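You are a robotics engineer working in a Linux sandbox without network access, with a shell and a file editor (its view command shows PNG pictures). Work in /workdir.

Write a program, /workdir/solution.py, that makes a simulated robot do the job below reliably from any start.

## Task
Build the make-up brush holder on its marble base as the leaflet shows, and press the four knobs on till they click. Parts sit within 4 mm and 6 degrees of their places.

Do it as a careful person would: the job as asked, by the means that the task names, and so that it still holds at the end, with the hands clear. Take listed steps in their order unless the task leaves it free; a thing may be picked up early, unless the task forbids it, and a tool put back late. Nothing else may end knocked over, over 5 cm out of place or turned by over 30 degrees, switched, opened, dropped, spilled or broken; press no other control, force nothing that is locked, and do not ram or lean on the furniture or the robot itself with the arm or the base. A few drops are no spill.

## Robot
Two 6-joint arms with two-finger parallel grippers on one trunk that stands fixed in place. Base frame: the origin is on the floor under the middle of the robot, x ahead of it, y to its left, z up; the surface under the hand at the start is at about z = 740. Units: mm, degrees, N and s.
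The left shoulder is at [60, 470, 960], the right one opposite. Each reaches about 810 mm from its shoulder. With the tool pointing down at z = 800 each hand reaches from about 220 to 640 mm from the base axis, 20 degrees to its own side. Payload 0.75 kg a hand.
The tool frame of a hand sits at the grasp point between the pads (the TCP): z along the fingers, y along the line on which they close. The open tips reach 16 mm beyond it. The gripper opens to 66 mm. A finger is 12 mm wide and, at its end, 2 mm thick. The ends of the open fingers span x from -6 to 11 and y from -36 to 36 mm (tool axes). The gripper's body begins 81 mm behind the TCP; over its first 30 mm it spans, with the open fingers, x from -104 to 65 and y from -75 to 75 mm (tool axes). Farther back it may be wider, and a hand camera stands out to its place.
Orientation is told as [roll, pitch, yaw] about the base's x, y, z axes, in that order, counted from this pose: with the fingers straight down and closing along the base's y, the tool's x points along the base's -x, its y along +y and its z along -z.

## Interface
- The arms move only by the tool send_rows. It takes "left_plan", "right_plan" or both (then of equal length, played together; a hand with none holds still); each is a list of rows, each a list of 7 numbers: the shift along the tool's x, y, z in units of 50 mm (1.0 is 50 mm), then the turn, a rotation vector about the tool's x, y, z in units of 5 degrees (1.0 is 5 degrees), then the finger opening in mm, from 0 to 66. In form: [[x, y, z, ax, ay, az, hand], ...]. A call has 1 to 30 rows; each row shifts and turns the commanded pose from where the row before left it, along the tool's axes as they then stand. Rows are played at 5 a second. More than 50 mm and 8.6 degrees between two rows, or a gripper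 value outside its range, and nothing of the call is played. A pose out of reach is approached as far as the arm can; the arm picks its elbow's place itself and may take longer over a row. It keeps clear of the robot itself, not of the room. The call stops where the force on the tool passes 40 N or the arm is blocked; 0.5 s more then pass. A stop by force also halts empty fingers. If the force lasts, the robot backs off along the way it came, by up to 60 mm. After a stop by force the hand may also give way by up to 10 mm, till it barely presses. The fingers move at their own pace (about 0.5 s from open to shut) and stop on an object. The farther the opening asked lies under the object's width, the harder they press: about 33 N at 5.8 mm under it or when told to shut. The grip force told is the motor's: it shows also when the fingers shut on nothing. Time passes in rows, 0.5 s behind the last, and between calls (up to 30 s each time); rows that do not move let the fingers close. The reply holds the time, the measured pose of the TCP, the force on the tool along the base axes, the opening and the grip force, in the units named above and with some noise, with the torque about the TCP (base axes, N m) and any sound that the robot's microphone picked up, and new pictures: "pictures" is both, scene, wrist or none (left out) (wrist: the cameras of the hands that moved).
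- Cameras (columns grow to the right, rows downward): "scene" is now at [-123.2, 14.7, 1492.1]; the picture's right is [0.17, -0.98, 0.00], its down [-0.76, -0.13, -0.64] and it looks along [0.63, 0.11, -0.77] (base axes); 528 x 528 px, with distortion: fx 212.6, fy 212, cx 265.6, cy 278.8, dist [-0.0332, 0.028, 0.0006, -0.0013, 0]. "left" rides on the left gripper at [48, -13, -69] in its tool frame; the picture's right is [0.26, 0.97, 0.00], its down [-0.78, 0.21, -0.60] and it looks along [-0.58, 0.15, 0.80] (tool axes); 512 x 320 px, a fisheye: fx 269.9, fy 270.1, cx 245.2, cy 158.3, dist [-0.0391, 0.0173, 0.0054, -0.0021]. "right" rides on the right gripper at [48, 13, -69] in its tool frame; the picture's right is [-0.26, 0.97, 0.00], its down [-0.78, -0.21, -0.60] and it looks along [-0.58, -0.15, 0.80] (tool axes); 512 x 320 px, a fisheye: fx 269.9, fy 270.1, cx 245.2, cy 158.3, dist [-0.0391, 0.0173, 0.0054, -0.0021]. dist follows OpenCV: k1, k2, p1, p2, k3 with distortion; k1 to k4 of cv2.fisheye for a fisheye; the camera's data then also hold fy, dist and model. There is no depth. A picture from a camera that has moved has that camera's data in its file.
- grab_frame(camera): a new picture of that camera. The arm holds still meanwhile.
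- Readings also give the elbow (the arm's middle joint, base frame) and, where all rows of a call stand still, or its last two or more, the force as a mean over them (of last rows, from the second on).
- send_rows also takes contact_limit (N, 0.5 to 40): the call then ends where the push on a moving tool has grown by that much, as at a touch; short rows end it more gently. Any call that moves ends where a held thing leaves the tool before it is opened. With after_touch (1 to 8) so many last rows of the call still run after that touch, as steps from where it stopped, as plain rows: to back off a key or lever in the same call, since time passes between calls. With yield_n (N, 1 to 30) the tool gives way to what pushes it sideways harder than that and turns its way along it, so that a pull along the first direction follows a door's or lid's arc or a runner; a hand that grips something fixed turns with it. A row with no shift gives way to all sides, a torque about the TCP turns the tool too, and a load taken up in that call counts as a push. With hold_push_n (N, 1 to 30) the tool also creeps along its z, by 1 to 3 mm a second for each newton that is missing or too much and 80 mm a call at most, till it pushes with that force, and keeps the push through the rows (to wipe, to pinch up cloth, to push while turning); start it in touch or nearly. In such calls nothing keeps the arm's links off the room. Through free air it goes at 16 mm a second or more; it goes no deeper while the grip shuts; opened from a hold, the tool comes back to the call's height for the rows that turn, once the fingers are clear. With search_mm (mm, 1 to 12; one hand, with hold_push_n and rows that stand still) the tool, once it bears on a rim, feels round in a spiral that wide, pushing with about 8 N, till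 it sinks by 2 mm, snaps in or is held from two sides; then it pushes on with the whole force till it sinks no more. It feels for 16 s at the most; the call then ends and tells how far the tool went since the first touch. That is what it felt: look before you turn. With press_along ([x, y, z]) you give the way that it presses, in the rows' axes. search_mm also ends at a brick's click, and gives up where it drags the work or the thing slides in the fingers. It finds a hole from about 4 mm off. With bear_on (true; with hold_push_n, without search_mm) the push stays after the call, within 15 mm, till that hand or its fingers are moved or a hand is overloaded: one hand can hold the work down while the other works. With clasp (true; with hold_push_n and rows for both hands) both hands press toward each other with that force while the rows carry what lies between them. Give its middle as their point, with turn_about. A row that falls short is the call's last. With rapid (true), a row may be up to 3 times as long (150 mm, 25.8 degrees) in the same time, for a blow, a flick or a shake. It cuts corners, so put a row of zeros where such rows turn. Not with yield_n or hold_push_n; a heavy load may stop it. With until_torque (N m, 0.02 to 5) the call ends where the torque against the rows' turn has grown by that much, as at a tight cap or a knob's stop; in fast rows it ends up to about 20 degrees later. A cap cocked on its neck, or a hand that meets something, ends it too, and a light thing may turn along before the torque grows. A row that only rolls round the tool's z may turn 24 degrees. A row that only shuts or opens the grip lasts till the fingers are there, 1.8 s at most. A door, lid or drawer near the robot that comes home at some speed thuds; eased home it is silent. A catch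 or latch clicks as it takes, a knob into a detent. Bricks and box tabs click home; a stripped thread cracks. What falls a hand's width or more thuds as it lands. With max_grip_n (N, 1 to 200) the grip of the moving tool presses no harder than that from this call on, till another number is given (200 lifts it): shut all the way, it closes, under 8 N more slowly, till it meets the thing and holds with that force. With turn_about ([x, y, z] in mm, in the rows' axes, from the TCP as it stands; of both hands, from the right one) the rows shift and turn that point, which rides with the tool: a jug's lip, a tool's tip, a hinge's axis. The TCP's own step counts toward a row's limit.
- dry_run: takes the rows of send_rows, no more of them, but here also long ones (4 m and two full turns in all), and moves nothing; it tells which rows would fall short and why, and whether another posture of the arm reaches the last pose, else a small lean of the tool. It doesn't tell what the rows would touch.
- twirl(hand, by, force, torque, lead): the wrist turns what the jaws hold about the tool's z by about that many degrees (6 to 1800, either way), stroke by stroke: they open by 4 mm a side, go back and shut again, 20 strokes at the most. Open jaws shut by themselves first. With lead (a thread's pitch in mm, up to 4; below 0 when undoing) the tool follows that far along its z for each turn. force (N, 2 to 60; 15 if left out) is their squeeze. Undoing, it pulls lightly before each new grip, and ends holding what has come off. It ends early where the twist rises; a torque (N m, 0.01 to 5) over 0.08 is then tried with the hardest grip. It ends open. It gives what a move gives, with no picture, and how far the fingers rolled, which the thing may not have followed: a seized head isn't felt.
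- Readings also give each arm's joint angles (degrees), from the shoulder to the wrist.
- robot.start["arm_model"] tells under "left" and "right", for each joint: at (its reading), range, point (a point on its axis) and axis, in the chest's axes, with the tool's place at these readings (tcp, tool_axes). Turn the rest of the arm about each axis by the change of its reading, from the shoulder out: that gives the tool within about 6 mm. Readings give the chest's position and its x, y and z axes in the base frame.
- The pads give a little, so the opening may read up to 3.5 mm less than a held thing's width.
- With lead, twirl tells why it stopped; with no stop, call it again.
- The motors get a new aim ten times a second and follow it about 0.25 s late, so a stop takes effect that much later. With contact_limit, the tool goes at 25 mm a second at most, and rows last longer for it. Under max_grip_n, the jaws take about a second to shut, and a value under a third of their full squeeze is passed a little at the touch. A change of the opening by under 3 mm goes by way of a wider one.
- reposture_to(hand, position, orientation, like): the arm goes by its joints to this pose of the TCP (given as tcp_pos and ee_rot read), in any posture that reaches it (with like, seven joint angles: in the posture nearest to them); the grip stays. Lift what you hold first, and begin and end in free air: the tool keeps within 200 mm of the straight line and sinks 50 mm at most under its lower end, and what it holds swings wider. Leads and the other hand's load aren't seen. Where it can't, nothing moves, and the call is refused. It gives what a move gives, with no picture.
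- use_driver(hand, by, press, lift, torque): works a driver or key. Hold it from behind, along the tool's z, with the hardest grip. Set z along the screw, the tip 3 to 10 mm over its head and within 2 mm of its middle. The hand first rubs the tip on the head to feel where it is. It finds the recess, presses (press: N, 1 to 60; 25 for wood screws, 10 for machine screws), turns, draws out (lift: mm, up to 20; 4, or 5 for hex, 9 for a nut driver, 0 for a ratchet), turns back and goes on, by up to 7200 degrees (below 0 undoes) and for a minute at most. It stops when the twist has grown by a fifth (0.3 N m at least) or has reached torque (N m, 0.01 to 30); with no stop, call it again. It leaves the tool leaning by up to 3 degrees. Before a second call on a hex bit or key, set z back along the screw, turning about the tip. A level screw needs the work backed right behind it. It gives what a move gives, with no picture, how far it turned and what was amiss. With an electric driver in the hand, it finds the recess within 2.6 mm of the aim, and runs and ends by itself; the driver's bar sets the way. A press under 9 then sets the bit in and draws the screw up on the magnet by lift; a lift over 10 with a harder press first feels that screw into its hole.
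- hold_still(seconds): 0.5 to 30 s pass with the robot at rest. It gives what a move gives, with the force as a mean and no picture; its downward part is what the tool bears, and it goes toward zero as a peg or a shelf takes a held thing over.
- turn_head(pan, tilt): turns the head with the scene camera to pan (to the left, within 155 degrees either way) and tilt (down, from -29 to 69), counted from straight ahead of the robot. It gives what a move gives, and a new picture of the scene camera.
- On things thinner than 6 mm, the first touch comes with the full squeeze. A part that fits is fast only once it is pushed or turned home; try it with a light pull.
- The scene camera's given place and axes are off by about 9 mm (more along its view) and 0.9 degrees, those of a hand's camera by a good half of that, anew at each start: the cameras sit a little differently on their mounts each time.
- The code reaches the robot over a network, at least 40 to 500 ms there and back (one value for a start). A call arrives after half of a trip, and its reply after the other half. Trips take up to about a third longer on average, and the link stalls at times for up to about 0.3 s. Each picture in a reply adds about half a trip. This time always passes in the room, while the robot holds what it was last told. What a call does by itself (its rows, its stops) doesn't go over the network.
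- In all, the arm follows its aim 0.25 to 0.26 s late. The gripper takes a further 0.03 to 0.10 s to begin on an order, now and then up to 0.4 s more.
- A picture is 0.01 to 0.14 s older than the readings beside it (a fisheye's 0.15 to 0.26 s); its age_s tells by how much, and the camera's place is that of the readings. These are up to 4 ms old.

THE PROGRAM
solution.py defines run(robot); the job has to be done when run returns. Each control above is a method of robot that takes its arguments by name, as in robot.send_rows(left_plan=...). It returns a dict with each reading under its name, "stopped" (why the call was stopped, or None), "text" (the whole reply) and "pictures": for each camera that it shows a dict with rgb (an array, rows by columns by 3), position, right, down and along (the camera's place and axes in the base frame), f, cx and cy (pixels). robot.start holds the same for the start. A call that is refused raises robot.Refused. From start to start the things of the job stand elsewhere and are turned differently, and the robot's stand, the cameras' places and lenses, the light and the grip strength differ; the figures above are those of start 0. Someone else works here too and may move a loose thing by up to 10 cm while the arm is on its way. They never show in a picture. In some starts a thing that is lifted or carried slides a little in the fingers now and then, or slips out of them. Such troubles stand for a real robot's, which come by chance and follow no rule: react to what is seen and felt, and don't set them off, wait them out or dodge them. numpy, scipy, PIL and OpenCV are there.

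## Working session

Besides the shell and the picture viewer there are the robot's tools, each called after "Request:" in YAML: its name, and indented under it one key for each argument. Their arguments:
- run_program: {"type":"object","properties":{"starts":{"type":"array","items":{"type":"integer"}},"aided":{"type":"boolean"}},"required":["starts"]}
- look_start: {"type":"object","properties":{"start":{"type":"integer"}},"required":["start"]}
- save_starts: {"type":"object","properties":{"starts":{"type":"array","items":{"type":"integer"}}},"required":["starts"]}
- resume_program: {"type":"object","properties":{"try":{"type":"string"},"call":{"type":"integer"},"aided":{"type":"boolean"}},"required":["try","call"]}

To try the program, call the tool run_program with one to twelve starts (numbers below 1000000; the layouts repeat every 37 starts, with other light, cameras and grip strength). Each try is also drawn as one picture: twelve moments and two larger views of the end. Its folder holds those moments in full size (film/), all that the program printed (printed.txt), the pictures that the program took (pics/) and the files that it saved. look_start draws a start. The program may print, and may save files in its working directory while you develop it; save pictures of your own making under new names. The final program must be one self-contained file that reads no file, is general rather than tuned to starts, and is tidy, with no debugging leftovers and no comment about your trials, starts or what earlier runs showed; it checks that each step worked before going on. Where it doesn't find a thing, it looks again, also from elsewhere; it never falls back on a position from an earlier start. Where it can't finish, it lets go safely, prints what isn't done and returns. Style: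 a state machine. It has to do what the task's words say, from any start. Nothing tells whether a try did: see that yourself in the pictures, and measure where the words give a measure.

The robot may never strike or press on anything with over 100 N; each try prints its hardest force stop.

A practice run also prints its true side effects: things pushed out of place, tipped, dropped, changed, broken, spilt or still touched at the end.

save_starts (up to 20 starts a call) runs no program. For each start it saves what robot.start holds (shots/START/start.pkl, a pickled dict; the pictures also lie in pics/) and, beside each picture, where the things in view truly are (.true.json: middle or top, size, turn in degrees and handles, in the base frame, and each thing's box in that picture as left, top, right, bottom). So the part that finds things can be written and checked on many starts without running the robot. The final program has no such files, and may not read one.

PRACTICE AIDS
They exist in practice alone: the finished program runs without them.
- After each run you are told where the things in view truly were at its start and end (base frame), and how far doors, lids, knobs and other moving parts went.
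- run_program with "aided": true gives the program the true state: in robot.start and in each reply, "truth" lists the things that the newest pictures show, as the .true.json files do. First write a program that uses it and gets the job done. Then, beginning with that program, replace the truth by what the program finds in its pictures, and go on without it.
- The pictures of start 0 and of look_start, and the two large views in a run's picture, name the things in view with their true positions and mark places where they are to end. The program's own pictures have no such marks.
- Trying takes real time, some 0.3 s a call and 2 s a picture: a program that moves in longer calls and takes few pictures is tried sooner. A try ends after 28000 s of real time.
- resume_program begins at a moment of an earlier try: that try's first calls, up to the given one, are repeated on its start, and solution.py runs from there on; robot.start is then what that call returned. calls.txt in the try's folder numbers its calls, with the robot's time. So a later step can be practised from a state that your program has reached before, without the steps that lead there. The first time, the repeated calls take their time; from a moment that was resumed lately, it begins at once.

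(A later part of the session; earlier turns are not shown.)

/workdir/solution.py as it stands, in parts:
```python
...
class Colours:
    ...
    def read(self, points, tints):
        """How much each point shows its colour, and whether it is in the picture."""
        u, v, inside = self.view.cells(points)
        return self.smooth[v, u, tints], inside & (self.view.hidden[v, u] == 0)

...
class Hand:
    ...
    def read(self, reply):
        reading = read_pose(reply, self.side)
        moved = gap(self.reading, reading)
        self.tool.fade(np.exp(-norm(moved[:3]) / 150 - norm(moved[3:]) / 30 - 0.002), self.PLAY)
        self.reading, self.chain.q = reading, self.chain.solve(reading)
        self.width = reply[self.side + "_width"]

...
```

```bash
cd /workdir && sed -n 1901,2330p solution.py
```

```text
def seat_white(f, attempt):
    """One end goes into the groove and slides home; then the other end comes down."""
    end = np.array([38.5 * f.held_end(), 0, 0])
    if f.lowest() < GROOVE_DEPTH + 1:
        f.lift(GROOVE_DEPTH + 6)
    if not f.find_slot(raised(GROOVE_DEPTH), end + (0, PLATE_HALF * (-1) ** attempt, 0), 4, 3, 2.3 + attempt // 2 % 2):
        return False
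    f.press(corner_pose(end, (4, 0), -1, -0.5), corner_pose(end, (0, 0), -1, -2), step=2, push=0.6 * unit(end))
    f.press(raised(-3))
    return True


def lean_white(f):
    """The white divider cannot stand by itself: it is leant as far as its groove allows, so that it does not topple."""
    way = -f.towards_arm(1)
    f.press(frame(R=turn([way * (REST_LEAN - 3), 0, 0])) @ raised(-2), step=4)
    return frame(R=turn([way * REST_LEAN, 0, 0]))


def white_lean(f):
    return np.degrees(np.arcsin(f.over(f.mates[0], 80)[0] / 80))


def astride(lean, height, tilt, aside, off=0.0):
    """The teal divider, tilted, with the mouth of its slot at a height on a leaning white one."""
    return frame(R=turn([0, lean, 0])) @ frame((off, aside, height), turn([0, tilt - lean, 0]))


def expect_lean(f, lean):
    white, = f.mates
    white.put(f.base, f.seat @ frame(R=turn([0, lean, 0])) @ inverse(f.seat) @ white.seat, SEAT_DOUBTS[WHITE][0])


def holds_white(f):
    return norm(f.pose()[[0, 2], 3]) < 78.3 and abs(white_lean(f)) < 12


def catch_white(f, attempt):
    """The tilted lower edge is a ramp along which the white divider's top slides into the slot.

    It keeps well aside of the white divider's own slot, which would let that one fall back.
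    """
    way, aside = np.sign(white_lean(f)), ASIDE * f.towards_arm(1)
    off = -way * (2.0, 0.7, 3.0)[attempt % 3]
    f.hover(astride(white_lean(f), 87, way * RAMP, 1.7 * aside, off), slack=3.7)
    f.look()
    f.hover(astride(white_lean(f), 84, way * RAMP, 1.7 * aside, off), slack=0.7)
    f.press(astride(white_lean(f), 78.5, way * RAMP, 1.7 * aside, off))
    f.press(astride(way * 5, 77, way * RAMP, aside), step=2)
    f.press(astride(way * 5, 75, way * 5, aside), step=5)
    expect_lean(f, np.degrees(np.arcsin(f.pose()[0, 3] / 76)))
    f.look()
    if not holds_white(f):
        lean = way * REST_LEAN
        f.press(astride(lean, 78.5, lean, aside), astride(lean, 87, lean, aside), step=2)
        expect_lean(f, lean)


def seat_teal(f, attempt):
    """Its slot takes the white divider by the top edge and stands it up; then the slots meet, and down it goes."""
    if f.height() > 60:
        if not holds_white(f):
            catch_white(f, attempt)
        if not holds_white(f):
            return False
        lean, aside = 0.6 * white_lean(f), ASIDE * f.towards_arm(1)
        f.press(astride(lean, 66, lean, aside), astride(0, 44, 0, aside), step=3)
        expect_lean(f, 0)
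        f.look()
    if f.height() > 37:
        if not f.find_slot(raised(40), np.array([0, -PLATE_HALF * f.towards_arm(1), 40]), 0, 0, 1.8 + attempt % 3):
            return False
        f.press(raised(32), step=2)
        f.press(raised(9), step=3)
    end = np.array([38.5 * f.held_end(), 0, 0])
    for swing in (0, 1.5, 2.5):
        def pose(inset, height, tilt, k):
            return frame(yaw=swing * np.sin(0.75 * k)) @ corner_pose(end, (tilt, 0), inset, height)

        f.press(pose(0.5, GROOVE_DEPTH + 1, 1, 0))
        steps = np.linspace(0, 1, 14 if swing else 5)[1:]
        f.trace([pose(0.5, 4 - 5 * t, 1, 17 * t) for t in steps]
                + [pose(-0.5, -1 - 2 * t, 1 - t, 17 * t) for t in steps])
        f.press(raised(-4))
        if f.seated():
            return True
    return False


def seat_post(f, attempt):
    """The lowest corner goes in first and slides into the socket's corner; then the post is stood up."""
    wrist = unit(apply(inverse(f.world()), backed(f.hand.pose(), Chain.HAND)[:3, 3])[:2])
    things = f.rig.obstacles(f.part)

    def merit(corner):
        T = f.tool(corner_pose(corner, (6, 6), 0, SOCKET_DEPTH))
        return corner[:2] @ wrist + 2 * min(ease(f.hand, T), 8) + 3 * min(room(T, f.hand.width, things), 4)

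    corner = sorted(square(POST_HALF, 0, (POST_HALF,)), key=merit, reverse=True)[attempt % 3 == 2]

    def pose(inset, height, tilt=6):
        return frame(stray(attempt)) @ corner_pose(corner, (tilt, tilt), inset, SOCKET_DEPTH + height)

    if f.height() < SOCKET_DEPTH + 2:
        f.lift(SOCKET_DEPTH + 5)
    f.hover(pose(3.2, 3), corner, 1.0)
    f.press(pose(3.2, -3.5))
    if not f.drag(pose(-0.5, 0), corner, corner, 4) and f.height(corner) > SOCKET_DEPTH - 3.5:
        return False
    f.press(pose(-1.2, -8, 3), step=2, push=0.6 * unit(corner))
    f.press(raised(3), raised(-2.5), step=2)
    return True


def seat_pane(f, attempt):
    """One corner goes into a post's groove, then the other; then the pane slides down."""
    end = np.array([39.5 * f.held_end(), 0, 0])

    def tops():
        return sorted((f.over(post, POST_BODY) for post in f.mates), key=lambda top: top[0])

    def mouth():
        first, second = tops()
        return frame((first + second) / 2 + POST_TOP * UP, yaw=bearing(second - first))

    def pose(inset, height, tilt, yaw=0.0):
        return mouth() @ about(end, (0, 0, yaw)) @ corner_pose(end, (tilt, 0), inset, height)

    if f.lowest() < POST_TOP + 1:
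        f.lift(POST_TOP + 6)
    if f.height() > POST_TOP + 12:
        f.hover(pose(0.3, 21, 0), end, 1.0)
        f.hover(pose(0.7, 3, 3), end, 1.0)
        f.look()
    if attempt % 3 < 2:
        f.hover(pose(0.7, 2.5, 3), end, 0.5)
        f.press(pose(0.7, -4.5, 3))
    else:
        f.find_slot(mouth(), end + (0, PLATE_HALF * (-1) ** attempt, 0), 3, 0.7, 1.8)
    if f.height(end) > POST_TOP - 1.8:
        return False
    for yaw in (0, 0.7, -0.7):
        f.press(pose(-0.6, -4, 3, yaw), pose(-0.6, -6.5, 0, yaw), step=1)
        if f.height() < POST_TOP - 3:
            break
        f.press(pose(0, -4, 4.5))
    else:
        return False
    f.press(raised(62), step=3)
    f.look()
    if norm(np.subtract(*tops())) > 2 * PITCH + 2.6:
        return False
    for height in (44, 26, 10, -3):
        f.press(raised(height), step=4.5)
        if f.height() > max(height, 0) + 5:
            return False
    return True


def slip_over(f, pins, attempt):
    """Lowers a part with holes onto pins whose middle is given by a function. True if it went on."""
    entry = f.kind.entry
    if f.height() < entry + 2:
        f.lift(entry + 4)
    if not attempt:
        f.hover(frame(pins() + (entry + 3) * UP), slack=1.2)
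        f.look()
    middle = pins() + stray(attempt)
    f.hover(frame(middle + (entry + 3) * UP), slack=0.7)
    f.press(frame(middle + (entry - 7) * UP))
    if f.height() > entry - 4:
        f.trace([frame(middle + (k / 9 * np.cos(k), k / 9 * np.sin(k), entry - 7)) for k in range(19)])
    if f.height() > entry - 4:
        return False
    f.press(frame(pins() - 3 * UP), step=2)
    return True


def seat_frame(f, attempt):
    return slip_over(f, lambda: np.mean([f.over(post, POST_HEIGHT) for post in f.mates], 0), attempt)


def seat_knob(f, attempt):
    """The knob goes over the pin that stands out of the frame, and is pressed till it clicks."""
    def pin():
        holes = apply(f.pose(f.mates[0]), square(PITCH, 0, (PITCH,))) * (1, 1, 0)
        return min(holes, key=norm)

    if not f.clicked() and not slip_over(f, pin, attempt):
        return False
    for force in (3, 6, 9):
        if not f.clicked():
            f.press(frame(pin() - 3 * UP), push=-force * UP)
    return True


ROUTINES = {WHITE: seat_white, TEAL: seat_teal, POST: seat_post, PANE: seat_pane, FRAME: seat_frame, KNOB: seat_knob}


# ---------------------------------------------------------------- where the base should stand

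def strain(rig, places):
    """How hard the arms find it to reach all seats of a base at these places (x, y, yaw)."""
    nearest_socket = places[:, 0] - PITCH * (abs(np.cos(places[:, 2] * RAD)) + abs(np.sin(places[:, 2] * RAD)))
    terms = [np.maximum(216 - nearest_socket, 0) / 7]
    for hand, askew_cost, limit, scale in ((rig.left, -0.8, 490, 25), (rig.right, 1.1, 610, 40)):
        x, y = (places[:, :2] - hand.chain.shoulder[:2]).T
        askew = abs(wrap(places[:, 2] - np.degrees(np.arctan2(y, x)), 90))
        terms.append(np.maximum(np.hypot(x, y) + askew_cost * askew - limit, 0) / scale)
    return np.linalg.norm(terms, axis=0)


def inset_in(outline, points):
    """How far the points lie inside a convex outline that runs anticlockwise."""
    along = unit(np.roll(outline, -1, 0) - outline)
    inward = np.c_[-along[:, 1], along[:, 0]]
    return (points @ inward.T - (outline * inward).sum(1)).min(-1)


def off_path(points, start, ends):
    """The distances of points from the lines that lead from a start to each end."""
    way = ends - start
    t = np.clip((points - start) @ way.T / (np.square(way).sum(1) + 1e-9), 0, 1)
    return np.linalg.norm(points[:, None] - start - t[..., None] * way, axis=-1)


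def plan_slide(rig, base, goal):
    """The hand and the grasp, on a free socket's wall, with which the base can be slid to the goal."""
    things, options = rig.obstacles(base), []
    path = [base.pose(), *between(base.pose(), goal, 50, 15)]
    for hand, (cost, grasp) in itertools.product(rig.hands, BASE.grasps):
        spare = min(15, *(ease(hand, T @ grasp) for T in path))
        trailing = norm((path[0] @ grasp)[:2, 3] - goal[:2, 3]) - norm(path[0][:2, 3] - goal[:2, 3])
        if spare > 1:
            options.append((cost - spare + 0.15 * trailing, len(options), hand, grasp))
    for _, _, hand, grasp in sorted(options)[:20]:
        if min(room(backed(T @ grasp, back), 18, things) for T in path for back in (0, 40)) > 4:
            return hand, grasp
    return None


def clear_slide(base, goal, things):
    """Whether the base can slide to the goal without coming near the things."""
    rim = square(BASE_HALF, -12, np.linspace(-60, 45, 8))
    needed = min(10.0, clearance(apply(base.pose(), rim), things) - 1)
    return all(clearance(apply(T, rim), things, 12) >= needed for T in between(base.pose(), goal, 20, 7)[::-1])


def shoves(rig, base):
    """Ways of pushing the base a little: hand, its pose in the base's frame and goal; best first."""
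    fitted = [thing for thing in rig.obstacles() if thing.parent is base]
    things, options = [thing for thing in rig.obstacles(base) if thing not in fitted], []
    for yaw, distance in itertools.product(QUARTERS, (45, 75, 105)):
        goal = base.pose() @ frame(yaw=yaw) @ frame((distance, 0, 0)) @ frame(yaw=-yaw)
        cost = strain(rig, np.array([[*goal[:2, 3], yaw_of(goal)]]))[0] ** 2 + distance / 100
        options += [(cost, yaw, goal)] * clear_slide(base, goal, things)
    for _, yaw, goal in sorted(options, key=lambda option: option[0]):
        for tilt, hand in itertools.product((32, 39, 25, 46), rig.hands):
            touch = frame(yaw=yaw) @ pinch((-BASE_HALF - 5, 0, -8), 0, tilt)
            first = base.pose() @ before_touch(touch)
            path = [backed(first, 50), first, *between(first, goal @ touch, 40, 15)]
            if (min(ease(hand, T) for T in path) > 2 and min(room(T, 50, things) for T in path) > 1
                    and room(base.pose() @ touch, 50, fitted) > 1):
                yield hand, touch, goal
                break


def before_touch(touch):
    return shifted(touch, 14 * unit(touch[:3, 3] * (1, 1, 0)))


def base_goals(rig, base, table, knobs):
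    """Poses to which the base can be slid, better than its own and best first, with the knobs in the way."""
    here = np.r_[base.place()[:2], yaw_of(base.pose())]
    yaws = here[2] + np.arange(-28, 29, 7)
    places = np.array(list(itertools.product(range(250, 560, 10), range(-30, 230, 10), yaws)))
    spots = np.reshape([knob.place()[:2] for knob in knobs], (-1, 2))
    in_way = off_path(spots, here[:2], places[:, :2]) < 105
    cost = (strain(rig, places) ** 2 + np.linalg.norm(places[:, :2] - here[:2], axis=1) / 300
            + abs(places[:, 2] - here[2]) / 100 + 0.5 * in_way.sum(0))
    slight = (np.linalg.norm(places[:, :2] - here[:2], axis=1) < 25) & (abs(places[:, 2] - here[2]) < 12)
    cost[slight | (inset_in(table, places[:, :2]) < 72)] = np.inf
    fixtures = [thing for thing in rig.obstacles() if not isinstance(thing, Part)]
    for k in np.argsort(cost)[:(cost < 0.8 * strain(rig, here[None])[0] ** 2 - 0.2).sum()]:
        goal = frame((*places[k, :2], base.place()[2]), yaw=places[k, 2])
        if clear_slide(base, goal, fixtures):
            yield goal, [knob for knob, near in zip(knobs, in_way[:, k]) if near]


# ---------------------------------------------------------------- the job

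ORDER = [WHITE, TEAL] + [POST] * 4 + [PANE] * 4 + [FRAME] + [KNOB] * 4
# Where the hands look from: x, y, heading and tilt.
SURVEY = [("left", 280, 330, 0, 0), ("left", 280, 110, 0, 0), ("right", 280, -330, 0, 0), ("right", 280, -110, 0, 0),
          ("right", 280, -70, 0, -12), ("right", 420, -130, 50, 0), ("right", 430, -240, 0, 0),
          ("right", 390, -430, 20, 0), ("right", 280, -280, -20, -15), ("left", 280, 110, -10, -15),
          ("left", 420, 130, -50, 0), ("left", 430, 240, 0, 0), ("left", 390, 430, -20, 0)]


class Build:
    """The job as a state machine: each state is a method that returns the next state."""

    MOST_ATTEMPTS, MOST_SETBACKS = 14, 7

    def __init__(self, robot):
        self.rig = rig = Rig(robot)
        self.base, self.leaflet = Part(rig, BASE), rig.add("leaflet", leaflet_shape())
        self.rack, self.board = rig.add("rack", RACK), rig.add("board", BOARD)
        self.parts = [Part(rig, kind) for kind in ORDER]
        for slot, plate in enumerate(self.of(TEAL) + self.of(WHITE) + self.of(PANE)):
            plate.put(self.rack, frame((0, 40 * slot, 13)), [1.2, 0.7, 0.3, 1.5, 0.1, 0.5])
        for y, post in zip((84, 28, -28, -84), self.of(POST)):
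            post.put(self.board, frame((0, y, 12)), [0.4, 0.4, 0.3, 0.3, 0.3, 1.0])
        self.of(FRAME)[0].put(self.board, frame((-100, 55, 21)), [1.0, 1.0, 0.3, 0.1, 0.1, 1.0])
        self.table, self.leaflet_score, self.misses, self.vain_eyes = np.zeros((0, 2)), 0.5, [], []
        self.part = self.hand = self.fitter = self.trouble = self.last_seen = None
        self.shifts = self.setbacks = 0

    def run(self):
        state = self.wake
        while state:
            try:
                state = state()
            except (Trouble, self.rig.robot.Refused) as trouble:
                self.trouble, self.setbacks = trouble, self.setbacks + 1
                if state == self.finish:
                    state = self.report
                elif state == self.give_up:
                    state = self.finish
                else:
                    state = self.recover if self.setbacks <= self.MOST_SETBACKS else self.give_up

    # What is known

    def of(self, kind):
        return [part for part in self.parts if part.kind is kind]

    def built(self, kind):
        return [part for part in self.of(kind) if part.seat is not None]

    def loose(self, kind):
        return [part for part in self.of(kind) if part.seat is None and part.found()]

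    def due(self):
        """The sort of part that the leaflet asks for next."""
        return next((part.kind for part in self.parts if part.seat is None), None)

    def members(self, holder):
        return [part for part in self.parts if part.parent is holder and part.placed]

    def vacancy(self, kind, hand):
        """The next seat for a part (as poses in the base's frame), its mates and the points to watch."""
        posts = self.built(POST)
        if kind is WHITE:
            return [frame(-GROOVE_DEPTH * UP, yaw=yaw) for yaw in QUARTERS], [], [(-37, 0, 6), (37, 0, 6), (0, 0, 40)]
        if kind is TEAL:
            white, = self.built(WHITE)
            return [white.seat @ frame(yaw=yaw) for yaw in (90, 270)], [white], [(0, 0, z) for z in (6, 40, 80)]
        if kind is FRAME:
            return [frame(POST_TOP * UP, yaw=yaw) for yaw in QUARTERS], posts, square(PITCH, 18, (PITCH,))
        free = [place for place in square(PITCH, 0, (0 if kind is PANE else PITCH,))
                if all(norm(part.seat[:2, 3] - place[:2]) > 9 for part in self.built(kind))]
        place = max(free, key=lambda place: norm(apply(self.base.pose(), place) - hand.chain.shoulder))
        if kind is POST:
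            return [frame(place - SOCKET_DEPTH * UP, yaw=yaw) for yaw in QUARTERS], [], [(0, 0, 13), (0, 0, 32)]
        if kind is PANE:
            mates = [post for post in posts if norm(post.seat[:2, 3] - place[:2]) < 50]
            return [frame(place, yaw=bearing(place) + yaw) for yaw in (90, 270)], mates, [(-38, 0, 85), (38, 0, 85)]
        top = place + (POST_TOP + FRAME_HEIGHT + 1) * UP
        return [frame(top, yaw=yaw) for yaw in range(0, 360, 20)], self.built(FRAME), [(0, 0, 8), (0, 0, 25)]

    # Looking round

    def take_in(self, hand):
        """Notes all that the hand's camera shows of the table and of the things not yet found."""
        if not hand.calibrated:
            self.rig.calibrate(hand)
        view, = self.rig.look(hand)
        colours = Colours(view, self.rig.woods)
        for holder in (self.base, self.board, self.rack):
            edged = [body for body in (holder, *self.members(holder)) if len(body.shape.rows)]
            if edged and holder.placed:
                view.fit(edged, need=0.45, least=12)
            elif edged:
                locate(colours, holder, self.members(holder), BASE_HEIGHT * (holder is self.base))
        dots = self.leaflet.shape.dots + (0, 0, TABLE_Z, 0, 0)
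        for place in colours.spot(dots, lambda places: abs(places[:, 2]) < 50, self.leaflet_score)[:1]:
            self.leaflet.put(None, frame((*place[:2], TABLE_Z), yaw=place[2]), np.zeros(6))
            self.leaflet_score = colours.score(dots, place[None])[0]
        bare = np.r_[self.table, colours.table()].astype(np.float32)
        self.table = cv2.convexHull(bare)[:, 0].astype(float) if len(bare) else self.table
        self.note_knobs(colours)

    def note_knobs(self, colours):
        """Notes the loose knobs in a picture, passing over what other things and earlier misses account for."""
        taken, eye = [knob for knob in self.of(KNOB) if knob.parent is not None], colours.view.camera.place()
        holders = [holder for holder in (self.board, self.rack) if holder.placed]
        fitted = np.reshape([knob.centre() for knob in taken], (-1, 3))
        for xy in colours.knobs(KNOB.shape):
            place = np.array([*xy, TABLE_Z + 9 * (clearance(np.array([(*xy, TABLE_Z + 4)]), holders) < 0)])
            top = place[None] + 14 * UP
            others = [thing for thing in self.rig.obstacles() if thing not in self.of(KNOB) or thing in taken]
            if blocked(eye, top, others)[0] or (off_path(fitted, eye, top) < 18).any():
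                continue
            free = [knob for knob in self.of(KNOB) if knob not in taken]
            apart = [norm(knob.place() - place) if knob.placed else 32 for knob in free]
            if free and min(apart) <= 32 and sum(norm(miss - place) < 14 for miss in self.misses) < 2:
                taken.append(free[int(np.argmin(apart))])
                taken[-1].put(None, frame(place), [8, 8, 0.5, 0, 0, 0])
                taken[-1].studies = 0

    def missing(self):
        """What has to be found before the job can go on."""
        wanted = [self.base] + [part for part in self.parts if part.seat is None and part.kind is not KNOB]
        return [part for part in wanted if not part.found()] or (self.due() is KNOB and not self.loose(KNOB))

    def unclicked(self):
        """Whether a knob on its pin has not been heard to click, or has been heard to leave its catch."""
        return self.rig.sounds.count("snap") - self.rig.sounds.count("pop") < len(self.built(KNOB))

    def on_table(self, points, inset):
        """Which points lie well inside the table. The floor may look like it, so they keep near the parts' holders."""
        sides = [apply(holder.pose(), corners_of(*holder.shape.span()))[:, 1] for holder in (self.board, self.rack)]
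        between_holders = (points[:, 1] > np.min(sides) - 70) & (points[:, 1] < np.max(sides))
        return between_holders & (inset_in(self.table, points) > inset)

    def nearest_hand(self, place):
        empty = [hand for hand in self.rig.hands if not hand.load]
        return min(empty, key=lambda hand: norm(hand.chain.shoulder - place))
```

```bash
cd /workdir && sed -n 2331,2720p solution.py
```

```text
    def refind(self, thing):
        """Looks down on the place of a thing that may have been moved. False if it is not found."""
        place, yaw, members = thing.place(), yaw_of(thing.pose()), self.members(thing)
        hand = self.nearest_hand(place)
        give_way(self.rig.other(hand))
        middle = np.mean([body.place() for body in members or [thing]], 0) + 20 * UP
        go_look(hand, middle, 300, 58, merit=away_from(self.vain_eyes))
        colours = Colours(self.rig.look(hand)[0], self.rig.woods)

        def near(places):
            return (np.linalg.norm(places[:, :2] - place[:2], axis=1) < 170) & (abs(wrap(places[:, 2] - yaw)) < 44)

        if thing in self.of(KNOB):
            thing.placed = False
            self.note_knobs(colours)
            return thing.placed
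        found = locate(colours, thing, members, BASE_HEIGHT * (thing is self.base), near)
        self.vain_eyes = [] if found else self.vain_eyes + [hand.camera.place()]
        if thing is self.base:
            self.note_knobs(colours)
        return found

    def shoot_round(self, centre, distance):
        """Views of a place from three sides."""
        hand, shots = self.nearest_hand(centre), []
        give_way(self.rig.other(hand))
        for stand in self.rig.stands:
            go_look(hand, centre, distance, 55, merit=away_from([shot.view.camera.place() for shot in shots]))
            shots.append(self.rig.shoot(hand, stand))
        return shots

    # The states

    def wake(self):
        for hand in self.rig.hands:
            hand.jump(rest_pose(hand))
        return self.survey

    def survey(self):
        """Looks over the table, from further places while something is missing, and from new ones after a setback."""
        aside = 30 * np.sin(2.4 * self.setbacks)
        for number, (side, x, y, heading, tilt) in enumerate(SURVEY):
            if not self.missing() and (self.part or number > 3 and len(self.loose(KNOB)) == 4):
                break
            hand = getattr(self.rig, side)
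            hand.opening = 66.0
            give_way(self.rig.other(hand))
            travel(hand, frame((x, y + aside, TABLE_Z + 280), hand_axes(heading + aside / 3, tilt)))
            self.take_in(hand)
        if self.missing():
            self.misses = []
            raise Trouble("a part was not found")
        return self.place_base if self.shifts < 7 else self.fetch

    def place_base(self):
        """Slides the base to where both arms reach all of it, unless it stands well enough, and clears its place."""
        rig, base = self.rig, self.base
        goal, plan = base.pose(), None
        knobs = [knob for knob in self.loose(KNOB) if norm((knob.place() - base.place())[:2]) < 118]
        if strain(rig, np.array([[*base.place()[:2], yaw_of(goal)]]))[0] > 0.9:
            for better, in_way in itertools.islice(base_goals(rig, base, self.table, self.loose(KNOB)), 25):
                plan = plan_slide(rig, base, better)
                if plan:
                    goal, knobs = better, in_way
                    break
        if not plan and (not knobs or self.built(WHITE)):
            return self.fetch
        self.shifts += 1
        if knobs:
            self.restage(knobs[0], goal)
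        else:
            self.slide_base(*plan, goal)
        return self.survey

    def slide_base(self, hand, grasp, goal):
        base = self.part = self.base
        self.hand = hand
        make_way(hand, *(T @ grasp for T in between(base.pose(), goal, 50, 15)))
        reach_for(hand, base, grasp, 18.0, 15)
        close_on(hand, base)
        base.join(hand.tool)
        hand.glide(goal @ inverse(base.local), step=7, free=False)
        self.leave_base()
        base.placed = self.refind(base)

    def graspable(self, part, goal):
        """Whether a hand could take the part if the base stood at the goal."""
        before, self.base.local = self.base.local, goal
        found = any(next(grips(hand, part), None) for hand in self.rig.hands)
        self.base.local = before
        return found

    def shove(self):
        """Pushes the base, low down and with both fingertips, away from a part that leaves the hands no room."""
        rig, base = self.rig, self.base
        for hand, touch, goal in shoves(rig, base):
            if self.on_table(goal[None, :2, 3], 72)[0] and self.graspable(self.part, goal):
                way = goal[:3, 3] - base.place()
                make_way(hand, backed(base.pose() @ touch, 60), base.pose() @ touch, goal @ touch)
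                self.hand, hand.opening = hand, 50.0
                travel(hand, backed(base.pose() @ before_touch(touch), 50))
                confirm_base(rig.look(hand), base)
                hand.glide(base.pose() @ before_touch(touch), step=8)
                hand.settle(base.pose() @ before_touch(touch), slack=(2.5, 1.5), tries=3)
                hand.glide(shifted(base.pose() @ touch, way), step=6, push=3 * unit(way), free=False)
                base.local = shifted(base.pose(), (hand.pose() - base.pose() @ touch)[:3, 3] * (1, 1, 0))
                self.leave_base()
                self.refind(base)
                self.misses = []
                return self.survey
        raise Trouble(f"there is no room to take the {self.part.name}")

    def leave_base(self):
        T = self.base.pose()
        self.base.put(None, frame((*T[:2, 3], TABLE_Z + BASE_HEIGHT), yaw=yaw_of(T)), [5, 5, 0.4, 0.15, 0.15, 6])
        let_go(self.hand)

    def free_spots(self, part, goal):
        """Spots of bare table in easy reach that lie off the base's way to the goal, best first.

        A part that is due may have to change hands, so both arms should reach it.
        """
        rig, spots = self.rig, TABLE_CELLS[::2, ::2].reshape(-1, 3)
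        size = norm(np.subtract(*part.shape.span())) / 2
        spots = spots[self.on_table(spots[:, :2], size + 18)
                      & (off_path(spots[:, :2], self.base.place()[:2], goal[None, :2, 3])[:, 0] > size + 133)]
        reach = np.array([np.linalg.norm((spots - hand.chain.shoulder)[:, :2], axis=1) for hand in rig.hands])
        cost = (np.maximum(abs(reach.min(0) - 470) - 80, 0) + 0.25 * np.linalg.norm(spots - part.place(), axis=1)
                + 0.5 * reach.max(0) * (part.kind is self.due()))
        wanted = max(42, size + 12)
        free = [spot for spot in spots[np.argsort(cost)] if clearance(spot[None], rig.obstacles(part), 100) > wanted]
        return distinct(np.reshape(free, (-1, 3)), 45.0, 30)

    def handy(self, part, T):
        """Whether the part could be taken to its seat from this pose."""
        before = part.parent, part.local
        part.parent, part.local = None, T
        grasp = self.best_plan(part)[3]
        part.parent, part.local = before
        return grasp is not None

    def restage(self, part, goal):
        """Moves a part to a free spot of the table, where it is out of the way and easier to take."""
        options = {hand: list(grips(hand, part)) for hand in self.rig.hands}
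        self.part, self.hand, self.fitter, self.last_seen = part, None, None, part.centre()
        for spot in self.free_spots(part, goal):
            for poses in stages(part, spot):
                plans = [(*plan_move(hand, part, poses, options[hand]), hand) for hand in options]
                _, grasp, index, hand = max(plans, key=lambda plan: plan[0])
                if grasp is not None and (part.kind is not self.due() or self.handy(part, poses[index])):
                    self.hand = hand
                    pick(hand, part, grasp)
                    return set_down(hand, poses[index])
        raise Trouble(f"the {part.name} or its seat is out of reach")

    def best_plan(self, part):
        """The score, hand and grasp that suit the part and its seat best, and what is known of that seat."""
        plans = []
        for hand in self.rig.hands:
            seats, mates, sights = self.vacancy(part.kind, hand)
            score, grasp, index = plan_move(hand, part, [self.base.pose() @ seat for seat in seats])
            plans.append((score, part, hand, grasp, seats[index or 0], mates, sights))
        return max(plans, key=lambda plan: plan[0])

    def fetch(self):
        """Picks up a part of the sort that is due: one that is astray first, and of the knobs the hardest to reach."""
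        kind, self.fitter = self.due(), None
        if self.unclicked():
            return self.press_again
        if kind is None:
            return self.finish
        parts = sorted(self.loose(kind), key=lambda part: (part.parent is not None, -lean_of(part.pose()) // 20))
        plans = map(self.best_plan, parts)
        if kind is KNOB:
            plan = min(plans, key=lambda plan: plan[0])
        else:
            plan = next((plan for plan in plans if plan[3] is not None), None)
        if plan is None or plan[3] is None:
            self.part, self.setbacks = plan[1] if plan else parts[0], self.setbacks + 1
            self.hand, self.last_seen = None, self.part.centre()
            if self.setbacks in range(3, self.MOST_SETBACKS) and not self.graspable(self.part, self.base.pose()):
                return self.shove
            self.restage(self.part, self.base.pose())
            return self.fetch if self.setbacks <= self.MOST_SETBACKS else self.give_up
        _, self.part, self.hand, grasp, *target = plan
        self.last_seen = self.part.centre()
        pick(self.hand, self.part, grasp)
        self.fitter = Fitter(self.hand, self.base, *target)
        self.fitter.watch()
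        return self.carry

    def carry(self):
        f = self.fitter
        for height in [None] if f.engaged() else f.stops():
            if height:
                travel(f.hand, f.above(height))
            if norm(f.watcher.camera.place() - f.lookout) > 40:  # it has had to give way
                f.watch()
            f.look(slide=2.0)
        return self.seat

    def seat(self):
        """Makes one attempt to seat the part and looks at what came of it; now and then from a new side."""
        f = self.fitter
        if f.attempts >= (4 if f.kind is KNOB else self.MOST_ATTEMPTS):
            self.trouble, self.setbacks = f"the {f.kind.name} would not go in", self.setbacks + 1
            if f.kind is not KNOB or self.setbacks > self.MOST_SETBACKS:
                return self.give_up
            self.put_back()
            return self.study
        f.attempts += 1
        home = ROUTINES[f.kind](f, f.attempts - 1)
        f.look(slide=0.8)
        if f.kind is KNOB and f.clicked() or f.seated() and (home or f.kind not in (WHITE, KNOB)):
            return self.release
        return self.seat if f.attempts % 3 else self.change_view

    def change_view(self):
        f = self.fitter
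        f.shunned = [*f.shunned[-1:], f.lookout]
        f.watch()
        return self.carry

    def release(self):
        f = self.fitter
        resting = f.seat @ lean_white(f) if f.kind is WHITE else f.seat
        f.part.seat = f.seat
        f.part.put(self.base, resting, SEAT_DOUBTS.get(f.kind, LEAN_DOUBTS)[0 if f.kind is WHITE else -1])
        let_go(f.hand)
        return self.check

    def check(self):
        """Sees that the part has stayed in its seat."""
        f = self.fitter
        f.hand.grip(66.0, 2)
        views = self.rig.look(f.watcher, f.hand)
        confirm_base(views, self.base)
        if confirm_seated(views, f.part) is False:
            raise Gone(f.part)
        if f.kind is TEAL and confirm_seated(views, f.mates[0]) is False:
            self.part, self.last_seen = f.mates[0], f.mates[0].centre()
            raise Gone(self.part)
        self.setbacks, self.fitter = 0, None
        return self.survey

    def recover(self):
        """After a setback: keeps what is still held, and has the things concerned found again."""
        hand, part, trouble = self.hand, self.part, self.trouble
        load = hand.load if hand else None
        if load is self.base:
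            self.leave_base()
        elif load and hand.holds(load.kind):
            return self.carry_on
        elif load:
            self.last_seen = part.centre()
            part.go_back()
            if part.kind is KNOB:
                part.put(None, frame((*self.last_seen[:2], TABLE_Z)), np.zeros(6))
            let_go(hand)
        for hand in self.rig.hands:
            if room(hand.pose(), hand.width, self.rig.obstacles()) < 15:
                let_go(hand)
        self.fitter = None
        if isinstance(trouble, Gone) and trouble.thing is self.base or part is self.base:
            self.base.placed = self.refind(self.base)
        elif part is None or isinstance(trouble, Awkward):
            pass
        elif part.kind is KNOB:
            return self.study if isinstance(trouble, Unclear) else self.seek_knob(dropped=bool(load))
        elif load or part.parent not in (self.board, self.rack) or self.setbacks > 1 or not self.refind(part.parent):
            return self.search
        return self.survey

    def carry_on(self):
        """Goes on with the part that is still in the fingers."""
        if self.fitter is None:
            self.put_back()
            return self.survey
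        if isinstance(self.trouble, Gone) and self.trouble.thing is self.base:
            self.refind(self.base)
        return self.change_view

    def seek_knob(self, dropped):
        """Looks for a knob anew, unless it is on its pin. A place that has failed twice is passed over for a while."""
        knob = self.part
        if knob.seat is not None and self.unclicked() and isinstance(self.trouble, Gone):
            knob.seat = None
            knob.put(None, frame((*knob.place()[:2], TABLE_Z)), np.zeros(6))
        if knob.seat is not None:
            return self.survey
        self.misses += [] if dropped else [knob.place()]
        return self.study if self.refind(knob) and dropped else self.survey

    def study(self):
        """Looks at a knob from three sides to tell whether it stands, or how it lies."""
        knob, place = self.part, self.part.place()
        shots = self.shoot_round(knob.centre(), 120)
        guesses = [guess(knob, KNOB_DOUBT, frame(knob.centre()))] + knob_guesses(knob)
        found = confirm([shot.view for shot in shots], knob, guesses, enough=1.0, bias=0.0)
        knob.placed, knob.studies = bool(found) and any(shot.shows(knob) for shot in shots), knob.studies + 1
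        self.misses += [] if knob.placed else [place]
        return self.survey

    def press_again(self):
        """Takes hold of the seated knobs in turn, the last one first, and presses them till the click is heard."""
        for knob in sorted(self.built(KNOB), key=lambda knob: knob is not self.part):
            plans = [(*plan_move(hand, knob, [knob.pose()]), hand) for hand in self.rig.hands]
            _, grasp, _, hand = max(plans, key=lambda plan: plan[0])
            if self.unclicked() and grasp is not None:
                self.part, self.hand, knob.studies = knob, hand, 2
                reach_for(hand, knob, shifted(grasp, 3 * UP), KNOB.opening, 28)
                hand.grip(0, 3)
                for force in (3, 7, 11):
                    if self.unclicked():
                        hand.glide(shifted(hand.pose(), -4 * UP), push=-force * UP, free=False)
                hand.opening = KNOB.opening
                let_go(hand)
        if self.unclicked():
            raise Trouble("a knob would not click")
        return self.survey

    def search(self):
        """Finds a part that has gone missing, and any of its neighbours that it has upset."""
        lost, centre = self.part, np.array([*self.last_seen[:2], TABLE_Z + 40])
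        shots = self.shoot_round(centre, 240 if self.setbacks % 2 else 320)
        views = [shot.view for shot in shots]
        near = [part for part in self.parts if part.seat is None and part.kind is not KNOB and part is not lost
                and part.placed and norm(part.centre() - centre) < 190]
        for part in near:
            part.placed = confirm(views, part, [guess(part, doubt) for doubt in LEAN_DOUBTS], need=0.36) is not False
        if lost.placed:
            found = confirm(views, lost, [guess(lost, doubt) for doubt in LEAN_DOUBTS], need=0.48)
            lost.placed = bool(found) and False not in [shot.shows(lost) for shot in shots]
        seat, lost.seat = lost.seat, lost.seat if lost.placed else None
        for part in sorted([lost] + near, key=lambda part: part.kind is not FRAME):
            if not part.placed:
                part.placed = Hunt(shots, part, self.rig.obstacles()).find(centre, 200) or part is not lost
        if not lost.placed and lost.origin is None and lost.parent is not None:  # its holder may have been mistaken
            lost.placed, lost.parent.placed = True, False
        elif not lost.placed:
            raise Trouble(f"the {lost.name} was not found")
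        if seat is not None and at_seat(lost.kind, inverse(self.base.pose() @ seat) @ lost.pose()):
            lost.seat = seat
            lost.put(self.base, seat, LEAN_DOUBTS[-1])
        return self.survey

    def put_back(self):
        holder, local = self.part.origin
        f = self.fitter
        if f and f.engaged():
            f.lift(f.kind.entry + 12)
            if f.height() < f.kind.entry + 2:
                raise Trouble(f"the {f.kind.name} is stuck")
        self.fitter = None
        set_down(self.hand, local if holder is None else holder.pose() @ local)
        if holder is not None:
            self.part.go_back()

    def give_up(self):
        """Puts a part that is still held back where it came from."""
        if self.hand and self.hand.load is self.base:
            self.leave_base()
        elif self.hand and self.hand.load:
            self.put_back()
        return self.finish

    def finish(self):
        for hand in self.rig.hands:
            if hand.load:
                let_go(hand)
        for hand in self.rig.hands:
            hand.opening = 66.0
            travel(hand, rest_pose(hand))
        return self.report

    def report(self):
        left = [part.name for part in self.parts if part.seat is None]
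        left += ["a knob's click"] * self.unclicked()
        print(f"Not done ({self.trouble}): " + ", ".join(left) if left else "The holder is built.")


def run(robot):
    Build(robot).run()
```

```bash
cd /workdir && ls && ls -d */*start* 2>/dev/null | sed 's/.*start//' | sort -n | uniq | tr '\n' ' '; python -c "
import ast,sys
ast.parse(open('solution.py').read()); import solution; print('ok')"; grep -n "open(\|pickle\|imwrite\|print(" solution.py; md5sum solution.py; cp solution.py /tmp/solution_final_038.py
```

```text
__pycache__
dev
pics
runs
shots
solution.py
src
start0
tmp
0 1 2 3 4 5 6 7 8 9 10 11 12 13 14 15 16 17 18 19 20 21 22 23 24 25 26 27 28 29 30 31 32 33 34 35 36 38 40 43 45 47 48 49 50 51 52 53 54 55 56 57 58 59 60 61 62 63 64 65 66 67 68 69 70 71 72 73 74 75 76 77 78 79 80 81 83 85 87 93 95 96 104 106 107 108 109 110 112 113 114 115 116 117 118 119 120 121 122 123 124 125 126 127 128 129 130 133 141 145 148 149 151 152 154 155 158 163 165 167 182 186 188 190 193 196 197 198 200 201 202 203 204 241 278 315 352 389 426 ok
2709:        print(f"Not done ({self.trouble}): " + ", ".join(left) if left else "The holder is built.")
f26974ac82891759e9850f32fa3ebef6  solution.py
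```

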